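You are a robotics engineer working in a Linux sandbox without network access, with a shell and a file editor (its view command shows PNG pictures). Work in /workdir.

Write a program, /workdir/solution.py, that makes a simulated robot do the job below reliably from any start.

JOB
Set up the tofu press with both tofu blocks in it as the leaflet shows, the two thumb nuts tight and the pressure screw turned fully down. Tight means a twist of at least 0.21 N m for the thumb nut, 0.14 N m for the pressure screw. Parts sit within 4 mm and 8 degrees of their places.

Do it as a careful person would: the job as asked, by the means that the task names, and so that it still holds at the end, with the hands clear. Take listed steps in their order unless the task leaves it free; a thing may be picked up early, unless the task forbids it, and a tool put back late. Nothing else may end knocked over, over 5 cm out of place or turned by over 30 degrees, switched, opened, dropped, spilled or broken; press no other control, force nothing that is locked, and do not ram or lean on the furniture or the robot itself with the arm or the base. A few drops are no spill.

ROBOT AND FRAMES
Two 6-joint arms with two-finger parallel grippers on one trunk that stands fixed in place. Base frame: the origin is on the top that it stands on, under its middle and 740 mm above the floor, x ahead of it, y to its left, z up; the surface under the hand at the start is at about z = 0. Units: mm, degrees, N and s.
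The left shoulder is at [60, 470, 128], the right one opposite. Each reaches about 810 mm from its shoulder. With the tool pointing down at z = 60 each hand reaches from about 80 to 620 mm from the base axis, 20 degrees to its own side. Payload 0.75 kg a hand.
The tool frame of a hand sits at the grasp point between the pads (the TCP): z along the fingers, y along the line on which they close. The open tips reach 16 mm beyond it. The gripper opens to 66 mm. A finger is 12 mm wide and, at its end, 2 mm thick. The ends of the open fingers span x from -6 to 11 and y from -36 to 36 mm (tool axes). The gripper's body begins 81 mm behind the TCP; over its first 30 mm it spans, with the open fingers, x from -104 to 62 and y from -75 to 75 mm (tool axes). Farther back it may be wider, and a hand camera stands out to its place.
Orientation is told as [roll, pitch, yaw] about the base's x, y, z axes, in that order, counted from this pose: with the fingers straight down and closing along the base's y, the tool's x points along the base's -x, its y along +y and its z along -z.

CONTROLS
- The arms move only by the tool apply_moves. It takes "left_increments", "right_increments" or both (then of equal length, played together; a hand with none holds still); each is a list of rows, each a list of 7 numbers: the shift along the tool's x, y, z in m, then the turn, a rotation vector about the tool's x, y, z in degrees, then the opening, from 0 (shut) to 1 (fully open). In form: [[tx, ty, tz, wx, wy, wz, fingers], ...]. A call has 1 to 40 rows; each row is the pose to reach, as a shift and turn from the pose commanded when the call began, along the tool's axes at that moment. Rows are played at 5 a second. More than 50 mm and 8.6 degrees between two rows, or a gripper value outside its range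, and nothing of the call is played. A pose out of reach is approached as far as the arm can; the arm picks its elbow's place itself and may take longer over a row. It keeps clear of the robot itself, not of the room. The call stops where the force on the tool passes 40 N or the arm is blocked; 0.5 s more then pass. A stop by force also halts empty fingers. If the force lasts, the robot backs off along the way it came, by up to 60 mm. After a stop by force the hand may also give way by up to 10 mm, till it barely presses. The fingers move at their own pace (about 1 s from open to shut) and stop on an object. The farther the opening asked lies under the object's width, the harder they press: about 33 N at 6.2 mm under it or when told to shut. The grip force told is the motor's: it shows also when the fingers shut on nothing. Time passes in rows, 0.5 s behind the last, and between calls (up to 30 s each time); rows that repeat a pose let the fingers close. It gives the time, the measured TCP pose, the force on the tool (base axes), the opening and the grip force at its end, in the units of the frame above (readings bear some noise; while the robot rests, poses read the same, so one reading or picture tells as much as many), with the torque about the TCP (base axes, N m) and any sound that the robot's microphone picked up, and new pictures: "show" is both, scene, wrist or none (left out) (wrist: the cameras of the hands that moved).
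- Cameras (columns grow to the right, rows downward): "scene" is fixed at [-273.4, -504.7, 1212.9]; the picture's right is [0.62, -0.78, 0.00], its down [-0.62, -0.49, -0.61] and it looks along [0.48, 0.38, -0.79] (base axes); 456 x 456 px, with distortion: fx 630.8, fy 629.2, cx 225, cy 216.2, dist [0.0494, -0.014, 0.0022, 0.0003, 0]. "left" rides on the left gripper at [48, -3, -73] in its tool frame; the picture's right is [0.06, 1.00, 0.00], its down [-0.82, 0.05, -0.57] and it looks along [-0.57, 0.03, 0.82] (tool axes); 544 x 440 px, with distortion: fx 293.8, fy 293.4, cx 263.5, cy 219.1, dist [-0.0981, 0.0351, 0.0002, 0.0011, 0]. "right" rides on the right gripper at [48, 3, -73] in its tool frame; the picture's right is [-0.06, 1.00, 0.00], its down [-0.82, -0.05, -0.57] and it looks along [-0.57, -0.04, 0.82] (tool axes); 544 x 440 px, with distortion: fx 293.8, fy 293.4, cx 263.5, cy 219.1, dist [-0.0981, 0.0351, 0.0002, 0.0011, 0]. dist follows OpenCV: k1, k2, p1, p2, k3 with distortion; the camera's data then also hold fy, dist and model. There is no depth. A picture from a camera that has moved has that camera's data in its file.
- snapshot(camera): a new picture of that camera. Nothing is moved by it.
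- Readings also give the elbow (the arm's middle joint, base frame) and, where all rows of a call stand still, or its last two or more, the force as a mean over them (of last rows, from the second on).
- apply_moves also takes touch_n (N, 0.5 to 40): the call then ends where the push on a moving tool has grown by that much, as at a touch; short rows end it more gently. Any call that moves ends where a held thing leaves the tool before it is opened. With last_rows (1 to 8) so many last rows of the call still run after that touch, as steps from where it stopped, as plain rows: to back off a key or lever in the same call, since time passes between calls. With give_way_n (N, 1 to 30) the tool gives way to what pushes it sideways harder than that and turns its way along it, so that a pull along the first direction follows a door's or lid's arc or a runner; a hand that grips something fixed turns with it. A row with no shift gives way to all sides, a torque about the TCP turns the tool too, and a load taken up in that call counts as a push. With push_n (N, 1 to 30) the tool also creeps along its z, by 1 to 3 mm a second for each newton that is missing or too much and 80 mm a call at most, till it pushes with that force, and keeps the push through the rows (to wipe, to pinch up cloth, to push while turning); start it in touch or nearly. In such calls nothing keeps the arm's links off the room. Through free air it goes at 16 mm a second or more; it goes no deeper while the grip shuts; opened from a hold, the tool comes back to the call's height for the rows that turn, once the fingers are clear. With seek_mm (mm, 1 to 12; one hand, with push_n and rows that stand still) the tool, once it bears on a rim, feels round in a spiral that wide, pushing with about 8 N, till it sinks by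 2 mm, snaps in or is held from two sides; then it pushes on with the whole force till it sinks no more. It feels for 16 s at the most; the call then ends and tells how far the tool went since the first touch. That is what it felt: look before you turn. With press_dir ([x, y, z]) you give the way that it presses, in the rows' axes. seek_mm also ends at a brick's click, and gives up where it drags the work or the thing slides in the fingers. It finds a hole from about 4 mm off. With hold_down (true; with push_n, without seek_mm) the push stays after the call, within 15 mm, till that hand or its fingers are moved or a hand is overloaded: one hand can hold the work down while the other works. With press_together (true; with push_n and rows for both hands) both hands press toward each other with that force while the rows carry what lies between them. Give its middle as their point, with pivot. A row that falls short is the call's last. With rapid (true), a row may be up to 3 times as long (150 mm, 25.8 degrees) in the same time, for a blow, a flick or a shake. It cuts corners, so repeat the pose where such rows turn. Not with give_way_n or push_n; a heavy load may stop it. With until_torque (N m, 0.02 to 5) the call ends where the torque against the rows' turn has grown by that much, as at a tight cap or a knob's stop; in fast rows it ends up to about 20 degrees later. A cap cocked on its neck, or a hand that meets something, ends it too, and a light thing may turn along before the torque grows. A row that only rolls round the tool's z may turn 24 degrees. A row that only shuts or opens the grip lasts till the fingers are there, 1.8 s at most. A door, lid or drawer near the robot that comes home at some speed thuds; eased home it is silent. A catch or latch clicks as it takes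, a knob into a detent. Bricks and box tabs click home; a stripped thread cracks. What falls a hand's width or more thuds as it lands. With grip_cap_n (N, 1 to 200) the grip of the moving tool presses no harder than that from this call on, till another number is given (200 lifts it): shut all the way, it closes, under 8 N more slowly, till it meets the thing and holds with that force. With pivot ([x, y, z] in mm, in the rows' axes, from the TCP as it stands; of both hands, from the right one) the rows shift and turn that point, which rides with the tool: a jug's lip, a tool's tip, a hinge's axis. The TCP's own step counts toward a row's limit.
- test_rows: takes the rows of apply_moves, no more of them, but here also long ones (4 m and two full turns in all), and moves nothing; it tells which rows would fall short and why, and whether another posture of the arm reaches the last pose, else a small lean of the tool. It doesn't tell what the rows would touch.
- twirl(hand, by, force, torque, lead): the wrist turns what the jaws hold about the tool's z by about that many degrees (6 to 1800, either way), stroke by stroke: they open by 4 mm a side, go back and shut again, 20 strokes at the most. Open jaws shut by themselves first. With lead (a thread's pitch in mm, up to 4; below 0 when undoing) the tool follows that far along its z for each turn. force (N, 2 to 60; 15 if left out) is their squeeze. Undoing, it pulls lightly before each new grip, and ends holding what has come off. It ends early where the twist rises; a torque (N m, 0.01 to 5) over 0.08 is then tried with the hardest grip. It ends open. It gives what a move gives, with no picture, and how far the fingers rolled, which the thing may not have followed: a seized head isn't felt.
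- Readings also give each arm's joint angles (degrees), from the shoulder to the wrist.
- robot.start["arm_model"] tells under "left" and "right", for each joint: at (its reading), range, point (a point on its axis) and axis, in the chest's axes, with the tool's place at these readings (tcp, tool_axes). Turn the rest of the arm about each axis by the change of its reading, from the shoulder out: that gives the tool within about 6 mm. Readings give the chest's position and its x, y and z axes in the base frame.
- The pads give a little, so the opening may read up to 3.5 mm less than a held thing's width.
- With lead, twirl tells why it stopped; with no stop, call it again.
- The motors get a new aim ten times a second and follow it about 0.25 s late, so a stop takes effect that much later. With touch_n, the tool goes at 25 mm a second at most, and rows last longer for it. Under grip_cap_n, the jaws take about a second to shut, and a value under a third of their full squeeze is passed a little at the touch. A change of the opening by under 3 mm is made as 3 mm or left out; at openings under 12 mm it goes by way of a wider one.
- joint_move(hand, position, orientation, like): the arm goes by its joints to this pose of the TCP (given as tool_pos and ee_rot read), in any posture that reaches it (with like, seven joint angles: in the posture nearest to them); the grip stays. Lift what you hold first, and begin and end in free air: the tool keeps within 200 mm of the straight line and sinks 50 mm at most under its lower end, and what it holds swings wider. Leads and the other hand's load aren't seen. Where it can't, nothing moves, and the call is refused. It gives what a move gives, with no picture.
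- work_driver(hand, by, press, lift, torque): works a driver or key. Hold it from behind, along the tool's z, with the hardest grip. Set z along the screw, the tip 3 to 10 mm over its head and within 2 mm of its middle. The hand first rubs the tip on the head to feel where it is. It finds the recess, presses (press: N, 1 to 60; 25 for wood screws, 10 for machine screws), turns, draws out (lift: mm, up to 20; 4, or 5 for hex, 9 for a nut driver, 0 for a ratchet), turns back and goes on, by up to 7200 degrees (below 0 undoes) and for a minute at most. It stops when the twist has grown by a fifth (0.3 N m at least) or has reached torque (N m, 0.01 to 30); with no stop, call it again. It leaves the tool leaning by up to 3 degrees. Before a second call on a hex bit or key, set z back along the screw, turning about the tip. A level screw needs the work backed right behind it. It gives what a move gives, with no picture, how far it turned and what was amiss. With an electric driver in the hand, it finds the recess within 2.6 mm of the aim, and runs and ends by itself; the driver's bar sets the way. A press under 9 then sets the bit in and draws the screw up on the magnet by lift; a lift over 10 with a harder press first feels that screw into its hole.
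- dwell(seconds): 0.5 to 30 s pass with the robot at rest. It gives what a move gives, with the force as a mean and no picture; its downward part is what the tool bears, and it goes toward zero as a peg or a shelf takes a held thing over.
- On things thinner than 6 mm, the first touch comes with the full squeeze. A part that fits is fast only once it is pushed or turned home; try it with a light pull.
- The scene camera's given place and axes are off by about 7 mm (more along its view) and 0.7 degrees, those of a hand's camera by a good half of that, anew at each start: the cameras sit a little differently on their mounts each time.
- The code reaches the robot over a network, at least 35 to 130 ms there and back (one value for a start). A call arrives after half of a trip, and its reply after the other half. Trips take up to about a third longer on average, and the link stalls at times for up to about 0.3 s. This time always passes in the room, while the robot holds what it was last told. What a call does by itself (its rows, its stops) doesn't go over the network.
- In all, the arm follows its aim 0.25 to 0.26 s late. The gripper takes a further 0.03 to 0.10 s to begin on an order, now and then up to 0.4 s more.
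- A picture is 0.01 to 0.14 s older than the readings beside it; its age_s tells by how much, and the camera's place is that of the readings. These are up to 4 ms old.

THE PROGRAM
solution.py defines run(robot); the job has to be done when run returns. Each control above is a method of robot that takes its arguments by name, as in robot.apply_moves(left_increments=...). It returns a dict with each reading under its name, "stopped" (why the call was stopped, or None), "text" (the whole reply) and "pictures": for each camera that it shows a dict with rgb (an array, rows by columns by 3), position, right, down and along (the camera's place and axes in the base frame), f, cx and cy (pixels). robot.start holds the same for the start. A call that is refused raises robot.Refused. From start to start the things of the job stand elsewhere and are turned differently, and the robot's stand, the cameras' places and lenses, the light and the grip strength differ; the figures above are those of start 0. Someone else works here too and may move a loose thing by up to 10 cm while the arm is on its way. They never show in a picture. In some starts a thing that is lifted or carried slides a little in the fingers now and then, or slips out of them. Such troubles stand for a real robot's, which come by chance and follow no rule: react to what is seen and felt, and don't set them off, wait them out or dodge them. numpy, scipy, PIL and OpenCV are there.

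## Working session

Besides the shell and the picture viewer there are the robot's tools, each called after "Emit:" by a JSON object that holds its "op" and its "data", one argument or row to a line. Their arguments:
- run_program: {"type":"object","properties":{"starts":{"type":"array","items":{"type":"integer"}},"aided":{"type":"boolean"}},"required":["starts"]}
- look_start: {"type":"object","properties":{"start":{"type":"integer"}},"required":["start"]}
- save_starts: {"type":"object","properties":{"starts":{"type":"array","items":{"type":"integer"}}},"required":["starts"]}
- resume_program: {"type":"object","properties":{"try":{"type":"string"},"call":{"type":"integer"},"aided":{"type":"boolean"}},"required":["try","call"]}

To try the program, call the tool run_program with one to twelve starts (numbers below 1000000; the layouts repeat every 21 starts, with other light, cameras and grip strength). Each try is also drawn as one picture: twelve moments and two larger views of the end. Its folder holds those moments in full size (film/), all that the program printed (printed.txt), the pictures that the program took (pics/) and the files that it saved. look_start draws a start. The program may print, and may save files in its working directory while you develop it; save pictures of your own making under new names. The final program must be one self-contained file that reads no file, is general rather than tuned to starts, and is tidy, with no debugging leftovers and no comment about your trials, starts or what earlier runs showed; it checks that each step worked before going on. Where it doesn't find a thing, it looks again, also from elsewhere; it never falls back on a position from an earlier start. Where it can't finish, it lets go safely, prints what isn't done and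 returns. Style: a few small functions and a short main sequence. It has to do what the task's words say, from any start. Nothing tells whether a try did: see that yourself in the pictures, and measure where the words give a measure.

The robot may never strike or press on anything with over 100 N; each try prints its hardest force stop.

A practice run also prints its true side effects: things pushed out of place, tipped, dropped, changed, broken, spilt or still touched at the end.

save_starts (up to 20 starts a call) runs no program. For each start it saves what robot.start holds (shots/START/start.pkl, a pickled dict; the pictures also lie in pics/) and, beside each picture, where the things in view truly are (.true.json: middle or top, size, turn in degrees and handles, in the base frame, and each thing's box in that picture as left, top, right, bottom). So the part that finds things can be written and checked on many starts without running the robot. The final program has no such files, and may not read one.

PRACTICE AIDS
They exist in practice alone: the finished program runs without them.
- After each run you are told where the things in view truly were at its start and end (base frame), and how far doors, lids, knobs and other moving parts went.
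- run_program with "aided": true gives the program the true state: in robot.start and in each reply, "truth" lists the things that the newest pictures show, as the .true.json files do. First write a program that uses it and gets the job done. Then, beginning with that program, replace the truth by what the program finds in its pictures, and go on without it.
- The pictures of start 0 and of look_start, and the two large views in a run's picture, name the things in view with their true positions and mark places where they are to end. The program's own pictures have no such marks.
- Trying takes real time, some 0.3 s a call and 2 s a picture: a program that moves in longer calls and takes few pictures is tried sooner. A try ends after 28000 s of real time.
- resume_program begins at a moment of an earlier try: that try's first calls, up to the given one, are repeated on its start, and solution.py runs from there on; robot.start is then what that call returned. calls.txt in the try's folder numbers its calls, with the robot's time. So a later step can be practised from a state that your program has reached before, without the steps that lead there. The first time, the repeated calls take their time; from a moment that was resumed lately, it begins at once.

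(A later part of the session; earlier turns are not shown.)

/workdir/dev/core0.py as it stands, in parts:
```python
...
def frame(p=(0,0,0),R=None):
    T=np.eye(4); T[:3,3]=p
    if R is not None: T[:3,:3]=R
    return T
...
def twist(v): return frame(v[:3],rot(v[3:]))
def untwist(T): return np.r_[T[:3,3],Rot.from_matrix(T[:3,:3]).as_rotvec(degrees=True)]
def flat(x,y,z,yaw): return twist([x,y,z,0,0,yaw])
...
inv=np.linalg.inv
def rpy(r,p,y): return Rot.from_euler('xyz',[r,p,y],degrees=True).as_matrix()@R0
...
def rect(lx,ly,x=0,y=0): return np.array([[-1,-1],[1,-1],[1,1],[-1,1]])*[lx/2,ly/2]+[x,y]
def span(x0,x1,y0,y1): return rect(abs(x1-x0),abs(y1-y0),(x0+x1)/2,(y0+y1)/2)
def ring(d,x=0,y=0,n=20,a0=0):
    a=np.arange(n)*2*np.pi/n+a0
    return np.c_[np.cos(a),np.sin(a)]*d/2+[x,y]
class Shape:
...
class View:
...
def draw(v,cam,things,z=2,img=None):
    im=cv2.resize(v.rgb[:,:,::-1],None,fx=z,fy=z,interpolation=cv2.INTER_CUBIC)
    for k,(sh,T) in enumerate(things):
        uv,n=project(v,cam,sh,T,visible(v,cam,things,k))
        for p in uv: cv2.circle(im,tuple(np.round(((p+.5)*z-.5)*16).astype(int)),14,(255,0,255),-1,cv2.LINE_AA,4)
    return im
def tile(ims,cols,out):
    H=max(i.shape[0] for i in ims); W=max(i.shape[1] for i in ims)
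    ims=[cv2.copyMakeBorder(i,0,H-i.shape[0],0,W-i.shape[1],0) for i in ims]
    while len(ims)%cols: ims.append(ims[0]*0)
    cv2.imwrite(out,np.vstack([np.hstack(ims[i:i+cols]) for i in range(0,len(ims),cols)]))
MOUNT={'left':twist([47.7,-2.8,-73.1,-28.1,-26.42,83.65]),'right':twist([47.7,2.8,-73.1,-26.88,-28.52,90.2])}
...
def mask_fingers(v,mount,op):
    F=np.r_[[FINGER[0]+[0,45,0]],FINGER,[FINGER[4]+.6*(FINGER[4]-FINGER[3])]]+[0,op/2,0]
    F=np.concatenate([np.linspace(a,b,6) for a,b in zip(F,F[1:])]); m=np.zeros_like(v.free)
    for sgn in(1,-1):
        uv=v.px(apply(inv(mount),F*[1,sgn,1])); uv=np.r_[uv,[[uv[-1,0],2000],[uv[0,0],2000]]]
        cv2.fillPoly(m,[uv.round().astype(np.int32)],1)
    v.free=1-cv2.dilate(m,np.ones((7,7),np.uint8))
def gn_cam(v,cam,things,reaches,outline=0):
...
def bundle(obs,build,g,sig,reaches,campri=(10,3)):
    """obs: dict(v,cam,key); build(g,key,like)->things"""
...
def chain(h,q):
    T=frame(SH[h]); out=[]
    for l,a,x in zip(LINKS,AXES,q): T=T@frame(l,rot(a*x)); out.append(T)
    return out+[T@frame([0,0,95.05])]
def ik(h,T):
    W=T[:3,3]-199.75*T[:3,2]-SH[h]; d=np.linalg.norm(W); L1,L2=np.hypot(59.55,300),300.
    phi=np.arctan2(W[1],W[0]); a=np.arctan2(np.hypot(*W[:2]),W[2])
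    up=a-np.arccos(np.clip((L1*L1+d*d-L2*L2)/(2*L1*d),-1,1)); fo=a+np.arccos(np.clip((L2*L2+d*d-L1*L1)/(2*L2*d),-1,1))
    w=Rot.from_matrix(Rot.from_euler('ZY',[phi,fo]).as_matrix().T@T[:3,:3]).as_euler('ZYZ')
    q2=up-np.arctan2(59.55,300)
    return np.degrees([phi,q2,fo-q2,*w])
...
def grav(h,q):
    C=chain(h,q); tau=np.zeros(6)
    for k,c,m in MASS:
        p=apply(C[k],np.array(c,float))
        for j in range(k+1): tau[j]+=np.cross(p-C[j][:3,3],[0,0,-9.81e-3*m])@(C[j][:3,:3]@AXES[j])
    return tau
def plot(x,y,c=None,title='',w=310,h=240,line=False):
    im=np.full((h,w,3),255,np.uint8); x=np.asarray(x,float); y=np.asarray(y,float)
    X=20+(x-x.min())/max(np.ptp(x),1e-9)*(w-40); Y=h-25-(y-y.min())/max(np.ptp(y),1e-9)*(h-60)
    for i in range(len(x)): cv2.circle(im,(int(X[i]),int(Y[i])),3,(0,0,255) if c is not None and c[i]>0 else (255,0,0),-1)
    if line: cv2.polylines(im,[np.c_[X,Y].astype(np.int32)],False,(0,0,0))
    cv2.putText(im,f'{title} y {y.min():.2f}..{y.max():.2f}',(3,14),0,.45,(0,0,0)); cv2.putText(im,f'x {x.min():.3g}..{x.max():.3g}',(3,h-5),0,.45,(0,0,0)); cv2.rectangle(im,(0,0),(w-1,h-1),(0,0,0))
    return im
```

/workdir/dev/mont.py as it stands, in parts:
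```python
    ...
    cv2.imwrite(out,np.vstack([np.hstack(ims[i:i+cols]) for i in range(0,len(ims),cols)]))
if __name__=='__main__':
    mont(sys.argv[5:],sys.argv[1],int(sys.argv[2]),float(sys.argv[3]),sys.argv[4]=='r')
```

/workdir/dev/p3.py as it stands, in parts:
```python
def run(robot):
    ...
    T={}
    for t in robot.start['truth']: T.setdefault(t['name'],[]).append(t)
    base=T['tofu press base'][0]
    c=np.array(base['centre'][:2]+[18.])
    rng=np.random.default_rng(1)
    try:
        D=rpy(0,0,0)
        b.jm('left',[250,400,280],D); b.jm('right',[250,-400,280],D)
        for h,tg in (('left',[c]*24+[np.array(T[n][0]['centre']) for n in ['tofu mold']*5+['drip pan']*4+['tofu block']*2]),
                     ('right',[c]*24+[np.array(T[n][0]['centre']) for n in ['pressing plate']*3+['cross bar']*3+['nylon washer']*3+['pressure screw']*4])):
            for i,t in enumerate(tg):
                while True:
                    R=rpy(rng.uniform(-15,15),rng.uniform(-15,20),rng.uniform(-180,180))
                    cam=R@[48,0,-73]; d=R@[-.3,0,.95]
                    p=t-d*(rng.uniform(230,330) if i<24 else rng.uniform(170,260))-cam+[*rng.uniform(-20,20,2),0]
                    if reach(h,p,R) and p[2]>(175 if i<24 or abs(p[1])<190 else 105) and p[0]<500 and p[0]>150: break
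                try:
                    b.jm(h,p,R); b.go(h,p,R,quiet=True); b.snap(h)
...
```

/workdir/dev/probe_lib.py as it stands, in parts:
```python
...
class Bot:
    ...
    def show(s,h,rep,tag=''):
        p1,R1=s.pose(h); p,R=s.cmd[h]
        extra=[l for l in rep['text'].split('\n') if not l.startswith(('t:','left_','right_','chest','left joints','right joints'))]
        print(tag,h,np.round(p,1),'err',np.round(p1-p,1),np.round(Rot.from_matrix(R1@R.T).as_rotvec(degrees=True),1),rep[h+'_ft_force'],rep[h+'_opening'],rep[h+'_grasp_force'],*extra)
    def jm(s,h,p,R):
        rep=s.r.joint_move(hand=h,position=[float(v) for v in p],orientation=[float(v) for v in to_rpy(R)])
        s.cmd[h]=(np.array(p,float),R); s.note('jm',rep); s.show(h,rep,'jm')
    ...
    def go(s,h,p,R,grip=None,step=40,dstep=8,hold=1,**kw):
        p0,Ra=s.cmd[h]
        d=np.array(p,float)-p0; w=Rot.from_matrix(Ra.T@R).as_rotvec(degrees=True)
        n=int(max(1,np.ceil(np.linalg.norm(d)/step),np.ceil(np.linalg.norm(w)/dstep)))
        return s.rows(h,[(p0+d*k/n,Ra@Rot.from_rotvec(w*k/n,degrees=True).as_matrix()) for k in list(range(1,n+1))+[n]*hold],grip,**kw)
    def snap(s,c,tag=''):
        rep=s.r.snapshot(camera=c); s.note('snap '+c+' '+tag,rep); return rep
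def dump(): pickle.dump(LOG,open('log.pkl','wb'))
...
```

View /workdir/dev/m1.png

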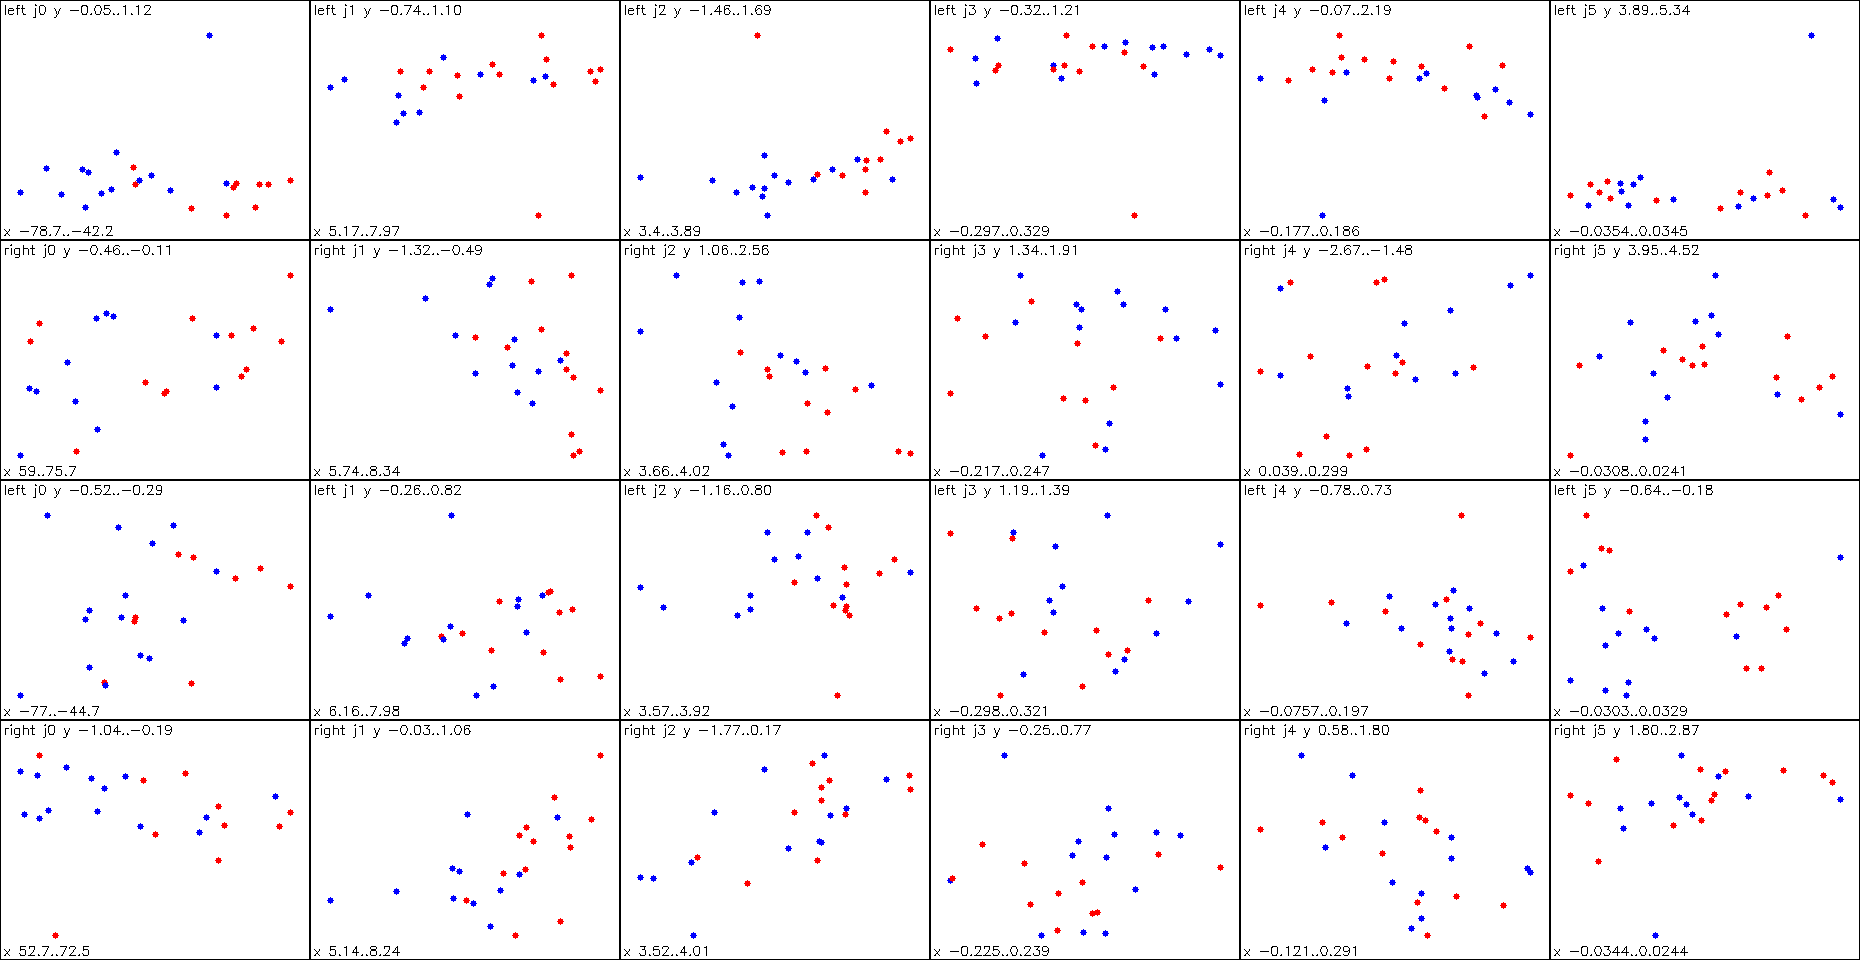

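```bash
cd /workdir; cat > dev/cal4.py <<'E'
import sys; sys.path.insert(0,'dev')
from core0 import *
from scipy.optimize import least_squares
obs=pickle.load(open('dev/cal2_2.2.pkl','rb'))
def jq(h,last):
    q=np.delete(np.array(last[h+'_joint angles']),2); return q*([-1,1,1,-1,1,-1] if h=='left' else 1)
for run,h in [(a,b) for a in('005_start0','005_start2') for b in('left','right')]:
    O=[o for o in obs if o['run']==run and o['h']==h and o['med']<.2]
    print('==',run,h,len(O))
    for src in('cam','tool','joint'):
      Q=np.array([ik(h,View(o['pic']).T@inv(MOUNT[h])) if src=='cam' else ik(h,frame(o['last'][h+'_tool_pos'],rpy(*o['last'][h+'_ee_rot']))) if src=='tool' else jq(h,o['last']) for o in O]); G=np.array([grav(h,q) for q in Q])
      for name,sig in(('off',[3]*6+[1e-4]*6+[1]*3+[.3]*3+[1,1,2,1e-4,1e-4,.5]+[1e-4]*12),('comp',[3]*6+[1e-4,.2,.3,1,1,1]+[1]*3+[.3]*3+[1,1,2,1e-4,1e-4,.5]+[1e-4]*12),('all',[3]*6+[1e-4,.2,.3,1,1,1]+[1]*3+[.3]*3+[1,1,2,.3,.3,.5]+[.02]*6+[.3]*6)):
        if src!='cam' and name!='comp': continue
        sig=np.array(sig)
        def errs(x):
            return np.array([untwist(inv(chain(h,q+x[:6]+x[6:12]*g+x[24:30]*(q-Q.mean(0))+x[30:36]*np.tanh(g/.02))[-1]@twist(x[12:18]))@o['T']@twist(x[18:24])@inv(o['T'])@frame([0,0,1.3])@o['cam']@inv(o['mount'])) for o,q,g in zip(O,Q,G)])
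        r=least_squares(lambda z:np.r_[(errs(z*sig)/[.4,.4,.4,.15,.15,.08]).ravel(),z],np.zeros(36),loss='soft_l1',f_scale=2); x=r.x*sig
        print(src,name,'sd',1.48*np.median(abs(errs(x)),0))
        if src=='cam' and name!='off': print('    ',x[:6],x[6:12],x[12:18],x[18:24],*([x[24:30]*100,x[30:]] if name=='all' else []))
E
python3 dev/cal4.py
```

```text
== 005_start0 left 23
cam off sd [0.22 0.27 0.28 0.07 0.05 0.03]
cam comp sd [0.22 0.26 0.25 0.06 0.05 0.04]
     [ 0.09  0.33 -0.75  1.03  1.82  3.64] [ 0.   -0.01  0.06  0.09 -0.   -0.33] [ 0.57  0.09 -0.3   0.12  0.04  0.03] [-1.23  1.03  2.23  0.   -0.    0.34]
cam all sd [0.17 0.28 0.2  0.06 0.05 0.03]
     [ 0.06  0.72 -0.79  1.07  1.71  3.64] [ 0.   -0.04  0.08  0.32 -0.02 -0.1 ] [ 0.52  0.09 -0.58  0.12  0.02  0.03] [-1.13  0.95  1.03  0.1   0.02  0.31] [-0.25  0.24  0.01  0.08  0.21 -0.03] [ 0.    0.01 -0.01 -0.01  0.02 -0.01]
tool comp sd [0.23 0.29 0.24 0.09 0.07 0.04]
joint comp sd [0.32 0.26 0.35 0.09 0.08 0.06]
== 005_start0 right 24
cam off sd [0.12 0.17 0.25 0.03 0.04 0.03]
cam comp sd [0.12 0.17 0.3  0.04 0.04 0.03]
     [-0.26 -0.28  0.26  1.6  -1.41  4.12] [-0.    0.02  0.02  0.11  0.18  0.06] [ 0.49  0.05 -0.32 -0.23 -0.02  0.03] [ 0.3   2.19  1.03 -0.    0.    0.1 ]
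cam all sd [0.14 0.15 0.17 0.03 0.03 0.03]
     [-0.35 -0.57  0.57  1.71 -1.19  4.2 ] [ 0.    0.06 -0.07 -0.05  0.2   0.03] [ 0.44  0.06  0.34 -0.25 -0.01  0.03] [ 0.14  1.03 -0.04 -0.19  0.17 -0.04] [ 0.47 -0.22  0.02  0.01 -0.15  0.01] [ 0.   -0.01  0.01  0.01 -0.01  0.01]
tool comp sd [0.08 0.09 0.21 0.06 0.05 0.04]
joint comp sd [0.28 0.28 0.25 0.07 0.05 0.04]
== 005_start2 left 24
cam off sd [0.26 0.21 0.26 0.05 0.08 0.03]
cam comp sd [0.26 0.22 0.23 0.04 0.08 0.03]
     [-0.39  0.24 -0.12  1.28  0.23 -0.36] [-0.   -0.   -0.09  0.13  0.16 -0.16] [ 0.45  0.27 -0.25  0.07 -0.03 -0.  ] [ 0.02 -0.13  2.1  -0.   -0.   -0.07]
cam all sd [0.23 0.21 0.23 0.04 0.07 0.02]
     [-0.4   0.7  -0.22  1.29  0.23 -0.36] [ 0.   -0.04 -0.07  0.35  0.16 -0.02] [ 0.38  0.26 -0.2   0.07 -0.04 -0.  ] [ 0.05 -0.22  0.92 -0.11 -0.03 -0.08] [-0.08  0.47  0.15  0.23  0.09 -0.  ] [ 0.    0.01 -0.   -0.    0.01 -0.  ]
tool comp sd [0.2  0.2  0.2  0.05 0.07 0.04]
joint comp sd [0.31 0.2  0.35 0.08 0.1  0.07]
== 005_start2 right 23
cam off sd [0.2  0.17 0.18 0.05 0.04 0.02]
cam comp sd [0.21 0.2  0.18 0.05 0.03 0.02]
     [-0.35  0.13 -0.31  0.01  0.99  3.02] [-0.   -0.    0.05 -0.    0.14  0.04] [ 0.59  0.04 -0.21 -0.27 -0.    0.03] [ 0.78  0.89  0.63 -0.   -0.   -0.37]
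cam all sd [0.16 0.19 0.19 0.06 0.03 0.02]
     [-0.38  0.29 -0.21  0.06  0.97  3.03] [-0.   -0.02  0.01  0.23  0.17  0.01] [ 0.51  0.04 -0.17 -0.27 -0.02  0.03] [ 0.64  0.64  0.76 -0.06 -0.02 -0.41] [0.01 0.28 0.2  0.21 0.22 0.01] [ 0.    0.   -0.   -0.02  0.01 -0.01]
tool comp sd [0.18 0.17 0.11 0.07 0.06 0.04]
joint comp sd [0.25 0.34 0.3  0.07 0.07 0.07]
```

```bash
cd /workdir; sed -i 's/^FINGER=.*/FINGER=np.array([[13.8,16,-15.4],[7.4,1.9,16.6],[7.4,0,16.6],[-2.4,-.1,16.6],[-17.8,4.2,-25.4]])/' dev/core0.py
cat > dev/cal5.py <<'E'
import sys; sys.path.insert(0,'dev')
from core0 import *
from scipy.optimize import least_squares
obs=pickle.load(open('dev/cal2_2.2.pkl','rb')); out=[]
for run in('005_start0','005_start2'):
  L=pickle.load(open(f'runs/{run}/log.pkl','rb'))
  for h in('left','right'):
    O=[o for o in obs if o['run']==run and o['h']==h and o['med']<.2]
    Q=np.array([ik(h,View(o['pic']).T@inv(MOUNT[h])) for o in O])
    sig=np.array([3]*6+[1]*3+[.3]*3+[1,1,2,1e-4,1e-4,.5])
    def errs(x): return np.array([untwist(inv(chain(h,q+x[:6])[-1]@twist(x[6:12]))@o['T']@twist(x[12:18])@inv(o['T'])@frame([0,0,1.2])@o['cam']@inv(o['mount'])) for o,q in zip(O,Q)])
    x=least_squares(lambda z:np.r_[(errs(z*sig)/[.3,.3,.3,.07,.07,.04]).ravel(),z],np.zeros(18),loss='soft_l1',f_scale=2).x*sig; print(x)
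    cnt=0
    for tag,rep,cmd,last in L:
        if tag.startswith('snap '+h):
            cnt+=1
            q=ik(h,View(rep['pictures'][h]).T@inv(MOUNT[h]))
            out.append(dict(run=run,h=h,n=cnt,pic=rep['pictures'][h],cam=frame([0,0,-x[14]])@chain(h,q+x[:6])[-1]@twist(x[6:12])@O[0]['mount'],mount=O[0]['mount'],truth=L[0][1]['truth']))
pickle.dump(out,open('dev/cal5.pkl','wb'))
E
python3 dev/cal5.py
cat > dev/geo.py <<'E'
import sys; sys.path.insert(0,'dev')
from core0 import *
def walls(L,W,t,z0,z1): return [(span(s*(L/2-t),s*L/2,-W/2,W/2),z0,z1) for s in(1,-1)]+[(span(t-L/2,L/2-t,s*(W/2-t),s*W/2),z0,z1) for s in(1,-1)]
def pan(g,like): L,W,H,t,f=g; return Shape(walls(L,W,t,0,H)+[(rect(L-2*t,W-2*t),0,f)],like=like)
def mold(g,like):
    L,W,H,t,f,a,b,sz=g; pr=[(rect(L-2*t,W-2*t),0,f)]+walls(L,W,t,0,sz)+walls(L,W,t,sz,H)[:2]
    for s in(1,-1): pr+=[(span(x0,x1,s*(W/2-t),s*W/2),sz,H) for x0,x1 in((-a,a),(b,L/2-t),(-b,t-L/2))]
    return Shape(pr,like=like)
def tofu(g,like): return Shape([(rect(g[0],g[1]),0,g[2])],like=like)
def plate(g,like): L,W,t,d,H=g; return Shape([(rect(L,W),0,t),(ring(d),t,H)],like=like)
def bar(g,like): L,W,H,x,d,D,e=g; return Shape([(rect(L,W),0,H)],[(ring(d,x),H),(ring(d,-x),H),(ring(D),H),(ring(e),H)],like=like)
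def disc(g,like): return Shape([(ring(g[0]),0,g[1])],[(ring(g[2]),g[1])],like=like)
def screw(g,like): D,H,cd,ch,d,L=g; return Shape([(ring(D,n=6,a0=A0),-H,0),(ring(cd),-H-ch,-H),(ring(d),-L,-H-ch)],step=2.5,like=like)
A0=0
S={'drip pan':(pan,[127,83,20,1.5,1.5]),'tofu mold':(mold,[114,70,62,5,6,13,37,22]),'tofu block':(tofu,[49,55,40]),'pressing plate':(plate,[102,58,8,26,30]),
   'cross bar':(bar,[216,32,16,92,9.5,20,12]),'nylon washer':(disc,[24,4,9]),'thumb nut':(disc,[30,16,8])}
if __name__=='__main__':
  ims=[]
  for h,names in(('left',list(S)[:3]),('right',list(S)[3:])):
    obs=[o for o in pickle.load(open('dev/cal5.pkl','rb')) if o['h']==h and o['n']>24 and o['n']<35]
    for o in obs: o['v']=View(o['pic'],2.2); mask_fingers(o['v'],o['mount'],66); o['key']=o['run']
    g=[];sig=[];gi={};inst={}
    for n in names: gi[n]=slice(len(g),len(g)+len(S[n][1])); g+=S[n][1]; sig+=[2]*len(S[n][1])
    for run in('005_start0','005_start2'):
        inst[run]=[]
        for t in [o for o in obs if o['run']==run][0]['truth']:
            if t['name'] in names: inst[run].append((t['name'],len(g))); g+=[*t['centre'][:2],t['foot_top_z'][0],t['yaw']]; sig+=[1,1,.2,.5]
    def build(g,key,like): return [(S[n][0](g[gi[n]],like and like[k][0]),flat(*g[i:i+4])) for k,(n,i) in enumerate(inst[key])]
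    g0=np.array(g,float); g=bundle(obs,build,g0,np.array(sig,float),(4,3,3,2,2,2),campri=(.4,.1))
    for n in names: print(n,g[gi[n]])
    for n,i in inst['005_start0']: print(n,(g-g0)[i:i+4])
    for o in [obs[i] for i in((1,8) if h=='left' else (1,7))]: ims.append(draw(o['v'],o['cam'],build(g,o['key'],None),2.2)[:660,120:1070])
  tile(ims,2,'dev/m1.png')
E
time python3 dev/geo.py
```

```text
[ 0.09  0.21 -0.5   1.03  1.85  3.64  0.62  0.08 -0.66  0.12  0.04  0.03 -1.46  1.24  3.06  0.   -0.    0.34]
[-0.26 -0.07  0.29  1.59 -1.41  4.12  0.56  0.05 -0.59 -0.24 -0.    0.03  0.32  2.46  1.05 -0.    0.    0.11]
[-0.39  0.25 -0.49  1.28  0.27 -0.39  0.51  0.25 -0.61  0.07 -0.02 -0.    0.03 -0.12  2.67  0.    0.   -0.04]
[-0.35  0.02 -0.06  0.01  1.    3.01  0.63  0.04 -0.45 -0.27  0.01  0.03  0.97  1.22  1.25 -0.   -0.   -0.36]
4 med 1.211
3 med 0.668
3 med 0.500
2 med 0.390
2 med 0.358
2 med 0.323
drip pan [124.29  80.05  18.68   0.37   1.5 ]
tofu mold [113.41  69.45  61.77   4.4    6.    13.88  38.01  21.84]
tofu block [48.42 54.4  36.7 ]
drip pan [-2.12  0.99 -0.75  0.09]
tofu mold [-0.46  1.22  0.8  -0.19]
tofu block [-1.03  1.93  0.23  0.26]
tofu block [-0.91  1.65 -0.18  0.41]
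4 med 1.826
3 med 1.042
3 med 0.647
2 med 0.396
2 med 0.281
2 med 0.210
pressing plate [100.84  57.12   7.43  24.88  27.65]
cross bar [215.96  32.08  15.81  91.68   9.36  20.13  13.1 ]
nylon washer [24.09  1.22  8.84]
thumb nut [29.63 14.48  8.64]
pressing plate [0.96 1.15 0.18 0.33]
cross bar [ 1.12  1.39 -1.26  0.14]
nylon washer [0.85 1.77 0.82 0.  ]
nylon washer [1.17 1.91 0.6  0.02]
thumb nut [ 0.45  1.79 -0.29 -0.02]
thumb nut [ 1.08  1.58 -0.26 -0.08]
real	0m6.863s
user	0m12.406s
sys	0m0.156s
```

View /workdir/dev/m1.png

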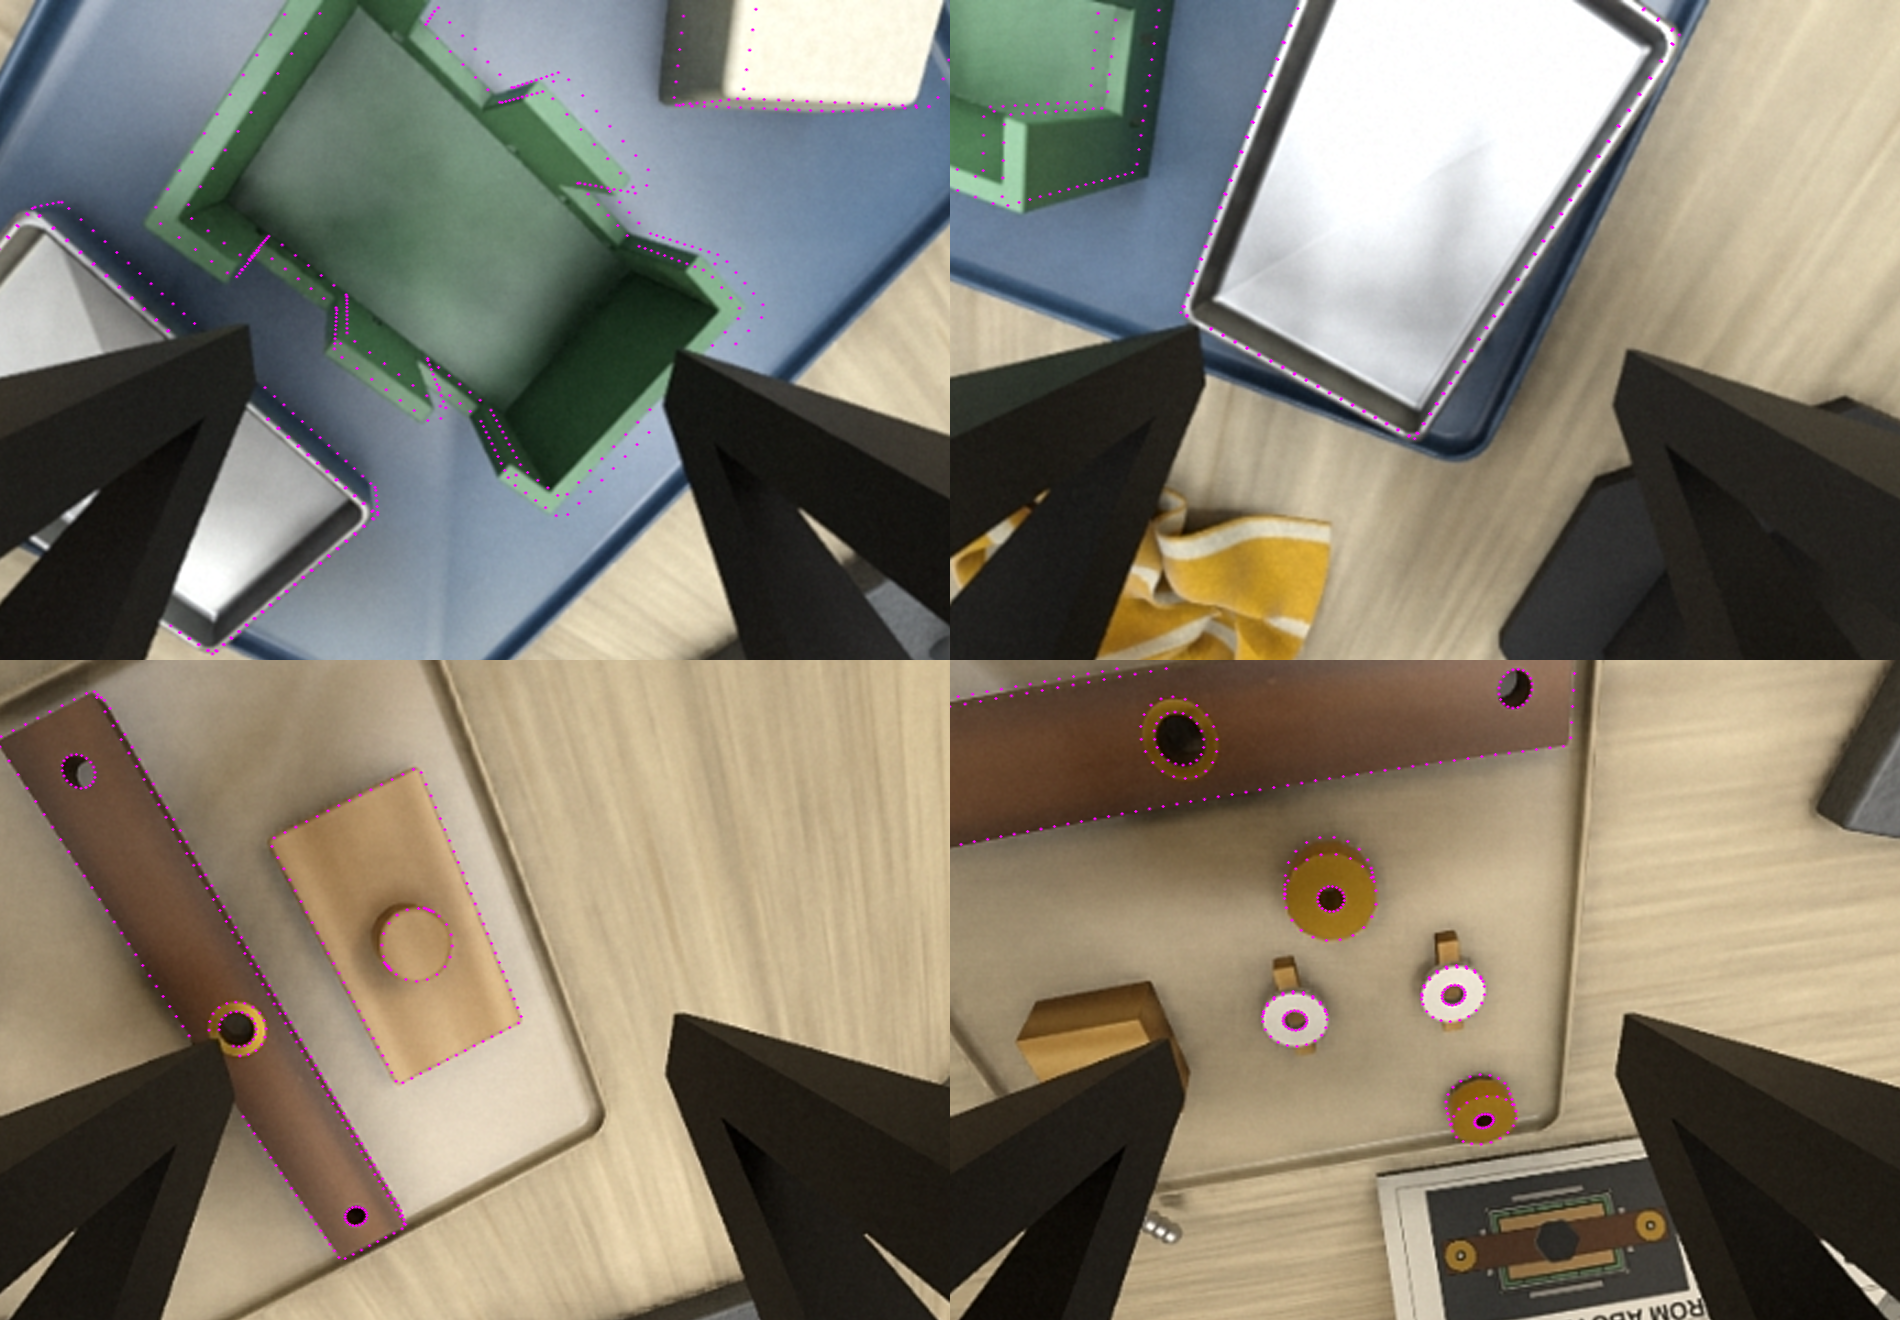

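```bash
cd /workdir; cat > dev/geo2.py <<'E'
import sys; sys.path.insert(0,'dev')
from geo import *
S['drip pan'][1][3]=2
FIX={'drip pan':3,'tofu mold':3,'tofu block':3,'pressing plate':2,'cross bar':3,'nylon washer':2,'thumb nut':2}
ims=[]; out=[]
for h,names in(('left',list(S)[:3]),('right',list(S)[3:])):
    obs=[o for o in pickle.load(open('dev/cal5.pkl','rb')) if o['h']==h and o['n']>24 and o['n']<35]
    for o in obs: o['v']=View(o['pic'],2.2); mask_fingers(o['v'],o['mount'],66); o['key']=o['run']
    g=[];sig=[];gi={};inst={}
    for n in names: gi[n]=slice(len(g),len(g)+len(S[n][1])); g+=S[n][1]; sig+=[.02]*FIX[n]+[2]*(len(S[n][1])-FIX[n])
    for run in('005_start0','005_start2'):
        inst[run]=[]
        for t in [o for o in obs if o['run']==run][0]['truth']:
            if t['name'] in names: inst[run].append((t['name'],len(g))); g+=[*t['centre'][:2],t['foot_top_z'][0],t['yaw']]; sig+=[.3,.3,.05,.3]
    def build(g,key,like): return [(S[n][0](g[gi[n]],like and like[k][0]),flat(*g[i:i+4])) for k,(n,i) in enumerate(inst[key])]
    g0=np.array(g,float)
    for o in obs:
        th=build(g0,o['key'],None)
        o['cam']=max([gn_cam(o['v'],o['cam']@twist([*r,0,0,0,0]),th,(8,5,3,3,2)) for r in([0,0],[3,0],[-3,0],[0,3],[0,-3])],key=lambda r:r[2])[0]
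    g=bundle(obs,build,g0,np.array(sig,float),(3,3,2,2,2,2),campri=(2,.5))
    for n in names: print(n,g[gi[n]])
    print([round(o['med'],2) for o in obs])
    for o in [obs[i] for i in((1,8) if h=='left' else (1,7))]: ims.append(draw(o['v'],o['cam'],build(g,o['key'],None),2.2)[:660,120:1070])
    for o in obs: del o['v']
    out+=obs
tile(ims,2,'dev/m1.png'); pickle.dump(out,open('dev/geo2.pkl','wb'))
E
python3 dev/geo2.py
cat > dev/cal6.py <<'E'
import sys; sys.path.insert(0,'dev')
from core0 import *
from scipy.optimize import least_squares
obs=pickle.load(open('dev/cal2_2.2.pkl','rb')); ob2=pickle.load(open('dev/geo2.pkl','rb'))
for run,h in [(a,b) for a in('005_start0','005_start2') for b in('left','right')]:
    O=[o for o in obs if o['run']==run and o['h']==h and o['med']<.2]; n1=len(O)
    O+=[o for o in ob2 if o['run']==run and o['h']==h and o['med']<.35]
    print('==',run,h,n1,len(O))
    Q=np.array([ik(h,View(o['pic']).T@inv(MOUNT[h])) for o in O]); G=np.array([grav(h,q) for q in Q])
    for name,sig in(('off',[3]*6+[1e-4]*6+[1]*3+[.3]*3+[.5,.5,1,1e-4,1e-4,.4]+[1e-4]*12),('comp',[3]*6+[1e-4,.2,.3,1,1,1]+[1]*3+[.3]*3+[.5,.5,1,1e-4,1e-4,.4]+[1e-4]*12),('all',[3]*6+[1e-4,.2,.3,1,1,1]+[1]*3+[.3]*3+[.5,.5,1,1e-4,1e-4,.4]+[.02]*6+[.3]*6)):
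        sig=np.array(sig)
        def errs(x):
            return np.array([untwist(inv(chain(h,q+x[:6]+x[6:12]*g+x[24:30]*(q-Q.mean(0))+x[30:36]*np.tanh(g/.02))[-1]@twist(x[12:18]))@(o['T']@twist(x[18:24])@inv(o['T'])@frame([0,0,1.3]) if 'T' in o else np.eye(4))@o['cam']@inv(o['mount'])) for o,q,g in zip(O,Q,G)])
        r=least_squares(lambda z:np.r_[(errs(z*sig)/[.3,.3,.3,.1,.1,.06]).ravel(),z],np.zeros(36),loss='soft_l1',f_scale=2); x=r.x*sig
        e=errs(x); print(name,'rms',np.sqrt((e[:n1]**2).mean(0)),np.sqrt((e[n1:]**2).mean(0)))
        print('    ',x[:6],x[6:12],x[12:18],x[18:24],*([x[24:30]*100,x[30:]] if name=='all' else []))
        if name=='comp' and h=='left' and run[-1]=='0': print(np.c_[e,Q,G][n1:])
E
python3 dev/cal6.py
```

```text
3 med 0.478
3 med 0.346
2 med 0.298
2 med 0.283
2 med 0.276
2 med 0.270
drip pan [127.    82.86  19.97   1.4    1.5 ]
tofu mold [114.1   70.03  62.09   4.41   6.    14.01  38.28  21.81]
tofu block [48.93 54.94 39.93]
[np.float64(0.25), np.float64(0.18), np.float64(0.24), np.float64(0.32), np.float64(0.29), np.float64(0.34), np.float64(0.26), np.float64(0.18), np.float64(0.22), np.float64(0.28), np.float64(0.29), np.float64(0.21), np.float64(0.24), np.float64(0.19), np.float64(0.32), np.float64(0.34), np.float64(0.41), np.float64(0.17), np.float64(0.3), np.float64(0.44)]
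3 med 0.221
3 med 0.149
2 med 0.143
2 med 0.139
2 med 0.138
2 med 0.138
pressing plate [101.97  57.91   9.11  25.43  29.04]
cross bar [216.02  32.09  16.05  92.21   9.45  20.3   13.19]
nylon washer [24.03  4.    8.83]
thumb nut [29.95 15.99  8.7 ]
[np.float64(0.16), np.float64(0.12), np.float64(0.17), np.float64(0.16), np.float64(0.14), np.float64(0.1), np.float64(0.14), np.float64(0.1), np.float64(0.1), np.float64(0.17), np.float64(0.18), np.float64(0.21), np.float64(0.2), np.float64(0.15), np.float64(0.13), np.float64(0.15), np.float64(0.14), np.float64(0.11), np.float64(0.15), np.float64(0.12)]
== 005_start0 left 23 33
off rms [0.45 0.43 0.48 0.06 0.07 0.05] [1.32 1.17 0.97 0.3  0.2  0.15]
     [-0.13  0.66 -1.1   1.05  2.02  3.72] [-0. -0.  0. -0.  0. -0.] [ 0.76  0.24 -0.94  0.13  0.02  0.03] [-1.57 -1.29  2.74  0.   -0.    0.03]
comp rms [0.38 0.37 0.3  0.09 0.1  0.05] [1.3  1.01 0.76 0.31 0.22 0.14]
     [-0.13  0.93 -1.84  1.07  1.96  3.72] [-0.   -0.04  0.2  -0.43 -0.1  -0.05] [ 0.87  0.2  -1.59  0.12  0.04  0.03] [-1.42 -1.42  3.07  0.   -0.    0.02]
[[  -0.69   -0.02   -0.59   -0.19    0.04   -0.03  -15.32    0.96   97.72   -9.04   89.23   43.85    0.      4.73    3.67    0.22   -0.01   -0.03]
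 [   0.43   -0.19    1.18   -0.14   -0.05   -0.13  -28.08  -11.47  123.93    2.43   54.64  108.75    0.      3.31    3.57    0.1     0.13    0.03]
 [   1.59    0.83    0.12    0.13   -0.18    0.18  -19.89   -7.7   106.91    0.13   74.23  148.59    0.      3.79    3.64    0.07   -0.03    0.01]
 [   0.57    0.79    0.4     0.38    0.06    0.15  -30.65   -8.74  121.86    9.79   63.4    86.93    0.      3.51    3.47    0.02    0.05    0.01]
 [   0.48    1.64   -1.39    0.42   -0.3     0.26  -37.12    8.76   90.06    9.43   98.37   17.81    0.      5.43    3.57   -0.09   -0.1     0.01]
 [   3.1    -0.13   -0.63   -0.38   -0.48   -0.08  -20.5   -27.35  133.11   -8.1    74.29  -38.57    0.      1.79    3.69    0.01    0.11   -0.01]
 [   0.41   -0.27   -0.02   -0.1    -0.13   -0.03  -32.44  -37.92  133.1     3.16   79.3     2.68    0.      1.      3.92   -0.03    0.21    0.01]
 [   0.01    0.19    0.17    0.45    0.22   -0.07  -14.49   -3.32  120.91  -13.01   77.08   95.63    0.      3.72    3.11    0.27   -0.21   -0.03]
 [   0.37    1.13   -0.06    0.42   -0.06    0.17  -32.51  -32.05  140.12    2.67   64.47 -143.84    0.      1.16    3.53   -0.11   -0.01   -0.02]
 [   1.8    -2.2    -1.24   -0.23   -0.27   -0.01  -19.44   27.62   63.44    3.28  102.45 -130.09    0.      7.07    3.45   -0.15   -0.27    0.02]]
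all rms [0.33 0.31 0.24 0.07 0.09 0.06] [1.2  0.98 0.68 0.29 0.22 0.15]
     [ 0.04  1.6  -1.87  1.06  1.64  3.69] [-0.   -0.14  0.28 -0.14 -0.53 -0.01] [ 0.99  0.14 -3.59  0.13  0.02  0.03] [ 0.53 -0.24  3.29  0.   -0.    0.32] [-0.87  0.82  0.06  0.21  0.36 -0.03] [-0.    0.02 -0.02  0.01  0.02 -0.01]
== 005_start0 right 24 34
off rms [0.27 0.26 0.37 0.07 0.07 0.03] [0.74 1.05 1.29 0.29 0.32 0.08]
     [-0.48 -0.54  0.77  1.65 -1.36  4.09] [-0.  0. -0.  0. -0. -0.] [ 0.59  0.16 -1.68 -0.2  -0.03  0.03] [ 1.84 -0.09  3.6  -0.    0.   -0.08]
comp rms [0.2  0.21 0.25 0.08 0.08 0.03] [0.78 1.04 0.97 0.26 0.34 0.07]
     [-0.49 -0.65  2.03  1.66 -1.42  4.07] [-0.    0.02 -0.33 -0.22 -0.22 -0.59] [ 0.76  0.14 -2.12 -0.19  0.02  0.03] [ 1.91  0.16  3.46 -0.    0.   -0.07]
all rms [0.17 0.2  0.23 0.06 0.07 0.03] [0.8  0.95 0.86 0.26 0.35 0.1 ]
     [-0.37 -1.4   1.96  1.64 -1.19  4.11] [-0.    0.13 -0.37 -1.12 -0.55 -0.13] [ 0.94  0.12 -0.63 -0.19  0.09  0.03] [ 0.49  0.59  3.   -0.    0.    0.05] [ 0.52 -0.86 -0.07 -0.91 -0.85  0.02] [-0.   -0.01  0.02  0.04 -0.   -0.02]
== 005_start2 left 24 32
off rms [0.45 0.28 0.25 0.07 0.14 0.03] [0.98 0.57 0.71 0.28 0.44 0.1 ]
     [-0.57  0.25 -0.53  1.3   0.34 -0.81] [ 0. -0. -0. -0. -0. -0.] [ 0.72 -0.05 -1.28  0.07 -0.07 -0.01] [ 1.46  0.26  3.51 -0.   -0.    0.2 ]
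comp rms [0.45 0.28 0.25 0.07 0.14 0.03] [1.01 0.56 0.72 0.25 0.41 0.07]
     [-0.57  0.41 -0.04  1.3   0.33 -0.81] [ 0.   -0.02 -0.13 -0.15 -0.03 -0.62] [ 0.79 -0.04 -1.64  0.05 -0.06 -0.01] [1.43 0.31 3.89 0.   0.   0.2 ]
all rms [0.46 0.29 0.25 0.07 0.14 0.04] [0.99 0.5  0.71 0.25 0.4  0.06]
     [-0.54  1.01 -0.36  1.3   0.28 -0.84] [ 0.   -0.12 -0.03  0.02 -0.12 -0.11] [ 0.85 -0.11 -1.96  0.05 -0.06 -0.01] [1.03 0.14 3.86 0.   0.   0.27] [-0.24  0.78 -0.1   0.11 -0.25  0.01] [-0.    0.01 -0.   -0.   -0.02 -0.02]
== 005_start2 right 23 33
off rms [0.39 0.35 0.27 0.07 0.07 0.03] [1.47 0.76 0.57 0.16 0.3  0.11]
     [-0.37  0.44 -0.64  0.05  1.19  2.53] [ 0. -0.  0. -0.  0. -0.] [ 0.81 -0.15 -1.15 -0.24 -0.01  0.02] [ 0.35 -0.11  1.3   0.   -0.    0.1 ]
comp rms [0.35 0.32 0.19 0.08 0.07 0.03] [1.42 0.79 0.58 0.13 0.33 0.1 ]
     [-0.36  0.62 -0.94  0.05  1.14  2.54] [-0.   -0.02  0.09 -0.42 -0.22 -0.25] [ 0.91 -0.16 -1.64 -0.24  0.    0.02] [ 0.31 -0.2   1.44  0.    0.    0.09]
all rms [0.3  0.3  0.24 0.08 0.07 0.05] [1.19 0.66 0.53 0.12 0.3  0.13]
     [-0.44  0.03 -0.68  0.05  1.12  2.53] [ 0.    0.08 -0.   -0.4  -0.3  -0.29] [ 0.96 -0.12 -2.14 -0.24 -0.    0.02] [-0.75 -0.2   1.43  0.    0.    0.01] [-0.45 -0.62  0.34 -0.11  0.03  0.04] [ 0.    0.   -0.01  0.    0.01  0.01]
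```

```bash
cd /workdir; cat > dev/fric.py <<'E'
import sys; sys.path.insert(0,'dev')
from core0 import *
ims=[]
for run,h in [(a,b) for a in('005_start0','005_start2') for b in('left','right')]:
    L=pickle.load(open(f'runs/{run}/log.pkl','rb')); C=[];Q=[]
    for tag,rep,cmd,last in L:
        if tag.startswith('snap '+h):
            C.append(ik(h,frame(*cmd[h]))); Q.append(ik(h,frame(last[h+'_tool_pos'],rpy(*last[h+'_ee_rot']))))
    C=np.array(C);Q=np.array(Q);G=np.array([grav(h,q) for q in Q])[1:]; D=np.sign(np.diff(C,axis=0)); big=abs(np.diff(C,axis=0))>3; E=(C-Q)[1:]
    for j in range(6):
        ims.append(plot(G[:,j] if j else Q[1:,0],E[:,j],D[:,j],f'{h} j{j}'))
        A=np.c_[np.ones(len(G)),G[:,j]*(j in(1,2,3,4)),D[:,j]][big[:,j]]; c=np.linalg.lstsq(A,E[big[:,j],j],rcond=None)[0]
        print(run,h,j,np.round(c,3).tolist(),round((A@c-E[big[:,j],j]).std(),3))
tile(ims,6,'dev/m1.png')
E
python3 dev/fric.py
cat > dev/p5.py <<'E'
def run(robot):
    b=Bot(robot)
    try:
        D=rpy(0,0,0)
        b.jm('right',[200,-400,300],D)
        for p,r in (([200,110,260],(-10,5,-30)),([240,120,240],(-20,5,-90)),([230,330,300],(0,10,0)),([350,330,300],(0,10,0)),([350,330,160],(0,0,0)),([330,330,160],(0,0,-150))):
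            b.jm('left',p,rpy(*r)); b.go('left',p,rpy(*r),quiet=True); b.snap('left')
        b.jm('left',[200,400,300],D)
        for p,r in (([200,-110,260],(10,5,30)),([240,-120,240],(20,5,90)),([180,-270,300],(0,15,0)),([380,-270,300],(0,10,0)),([400,-270,150],(0,0,0)),([330,-270,150],(0,0,150))):
            b.jm('right',p,rpy(*r)); b.go('right',p,rpy(*r),quiet=True); b.snap('right')
    finally:
        dump()
E
sed -i "s/        print(tag,h/        if VERB: print(tag,h/; s/^LOG=\[\]/LOG=[]; VERB=1/" dev/probe_lib.py; (cat dev/probe_lib.py; echo VERB=0; cat dev/p5.py) > solution.py
```

```text
005_start0 left 0 [-0.025, 0.0, 0.19] 0.128
005_start0 left 1 [0.101, -0.17, 0.593] 0.173
005_start0 left 2 [0.471, -0.281, 0.43] 0.211
005_start0 left 3 [0.021, -0.626, 0.089] 0.155
005_start0 left 4 [0.026, -0.496, 0.135] 0.164
005_start0 left 5 [-0.01, 0.0, 0.304] 0.186
005_start0 right 0 [-0.005, 0.0, 0.22] 0.097
005_start0 right 1 [0.104, -0.169, 0.664] 0.167
005_start0 right 2 [0.357, -0.252, 0.395] 0.201
005_start0 right 3 [0.013, -0.338, 0.101] 0.127
005_start0 right 4 [0.013, -0.194, 0.074] 0.176
005_start0 right 5 [-0.025, 0.0, 0.364] 0.183
005_start2 left 0 [-0.023, 0.0, 0.268] 0.075
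005_start2 left 1 [-0.008, -0.16, 0.584] 0.188
005_start2 left 2 [0.206, -0.196, 0.402] 0.183
005_start2 left 3 [0.012, -0.476, 0.098] 0.124
005_start2 left 4 [-0.059, 0.187, 0.119] 0.195
005_start2 left 5 [-0.05, 0.0, 0.364] 0.174
005_start2 right 0 [0.016, 0.0, 0.232] 0.077
005_start2 right 1 [-0.321, -0.106, 0.614] 0.121
005_start2 right 2 [0.316, -0.236, 0.446] 0.207
005_start2 right 3 [0.018, -0.683, 0.051] 0.116
005_start2 right 4 [0.001, -0.36, 0.068] 0.182
005_start2 right 5 [0.023, 0.0, 0.358] 0.152
```

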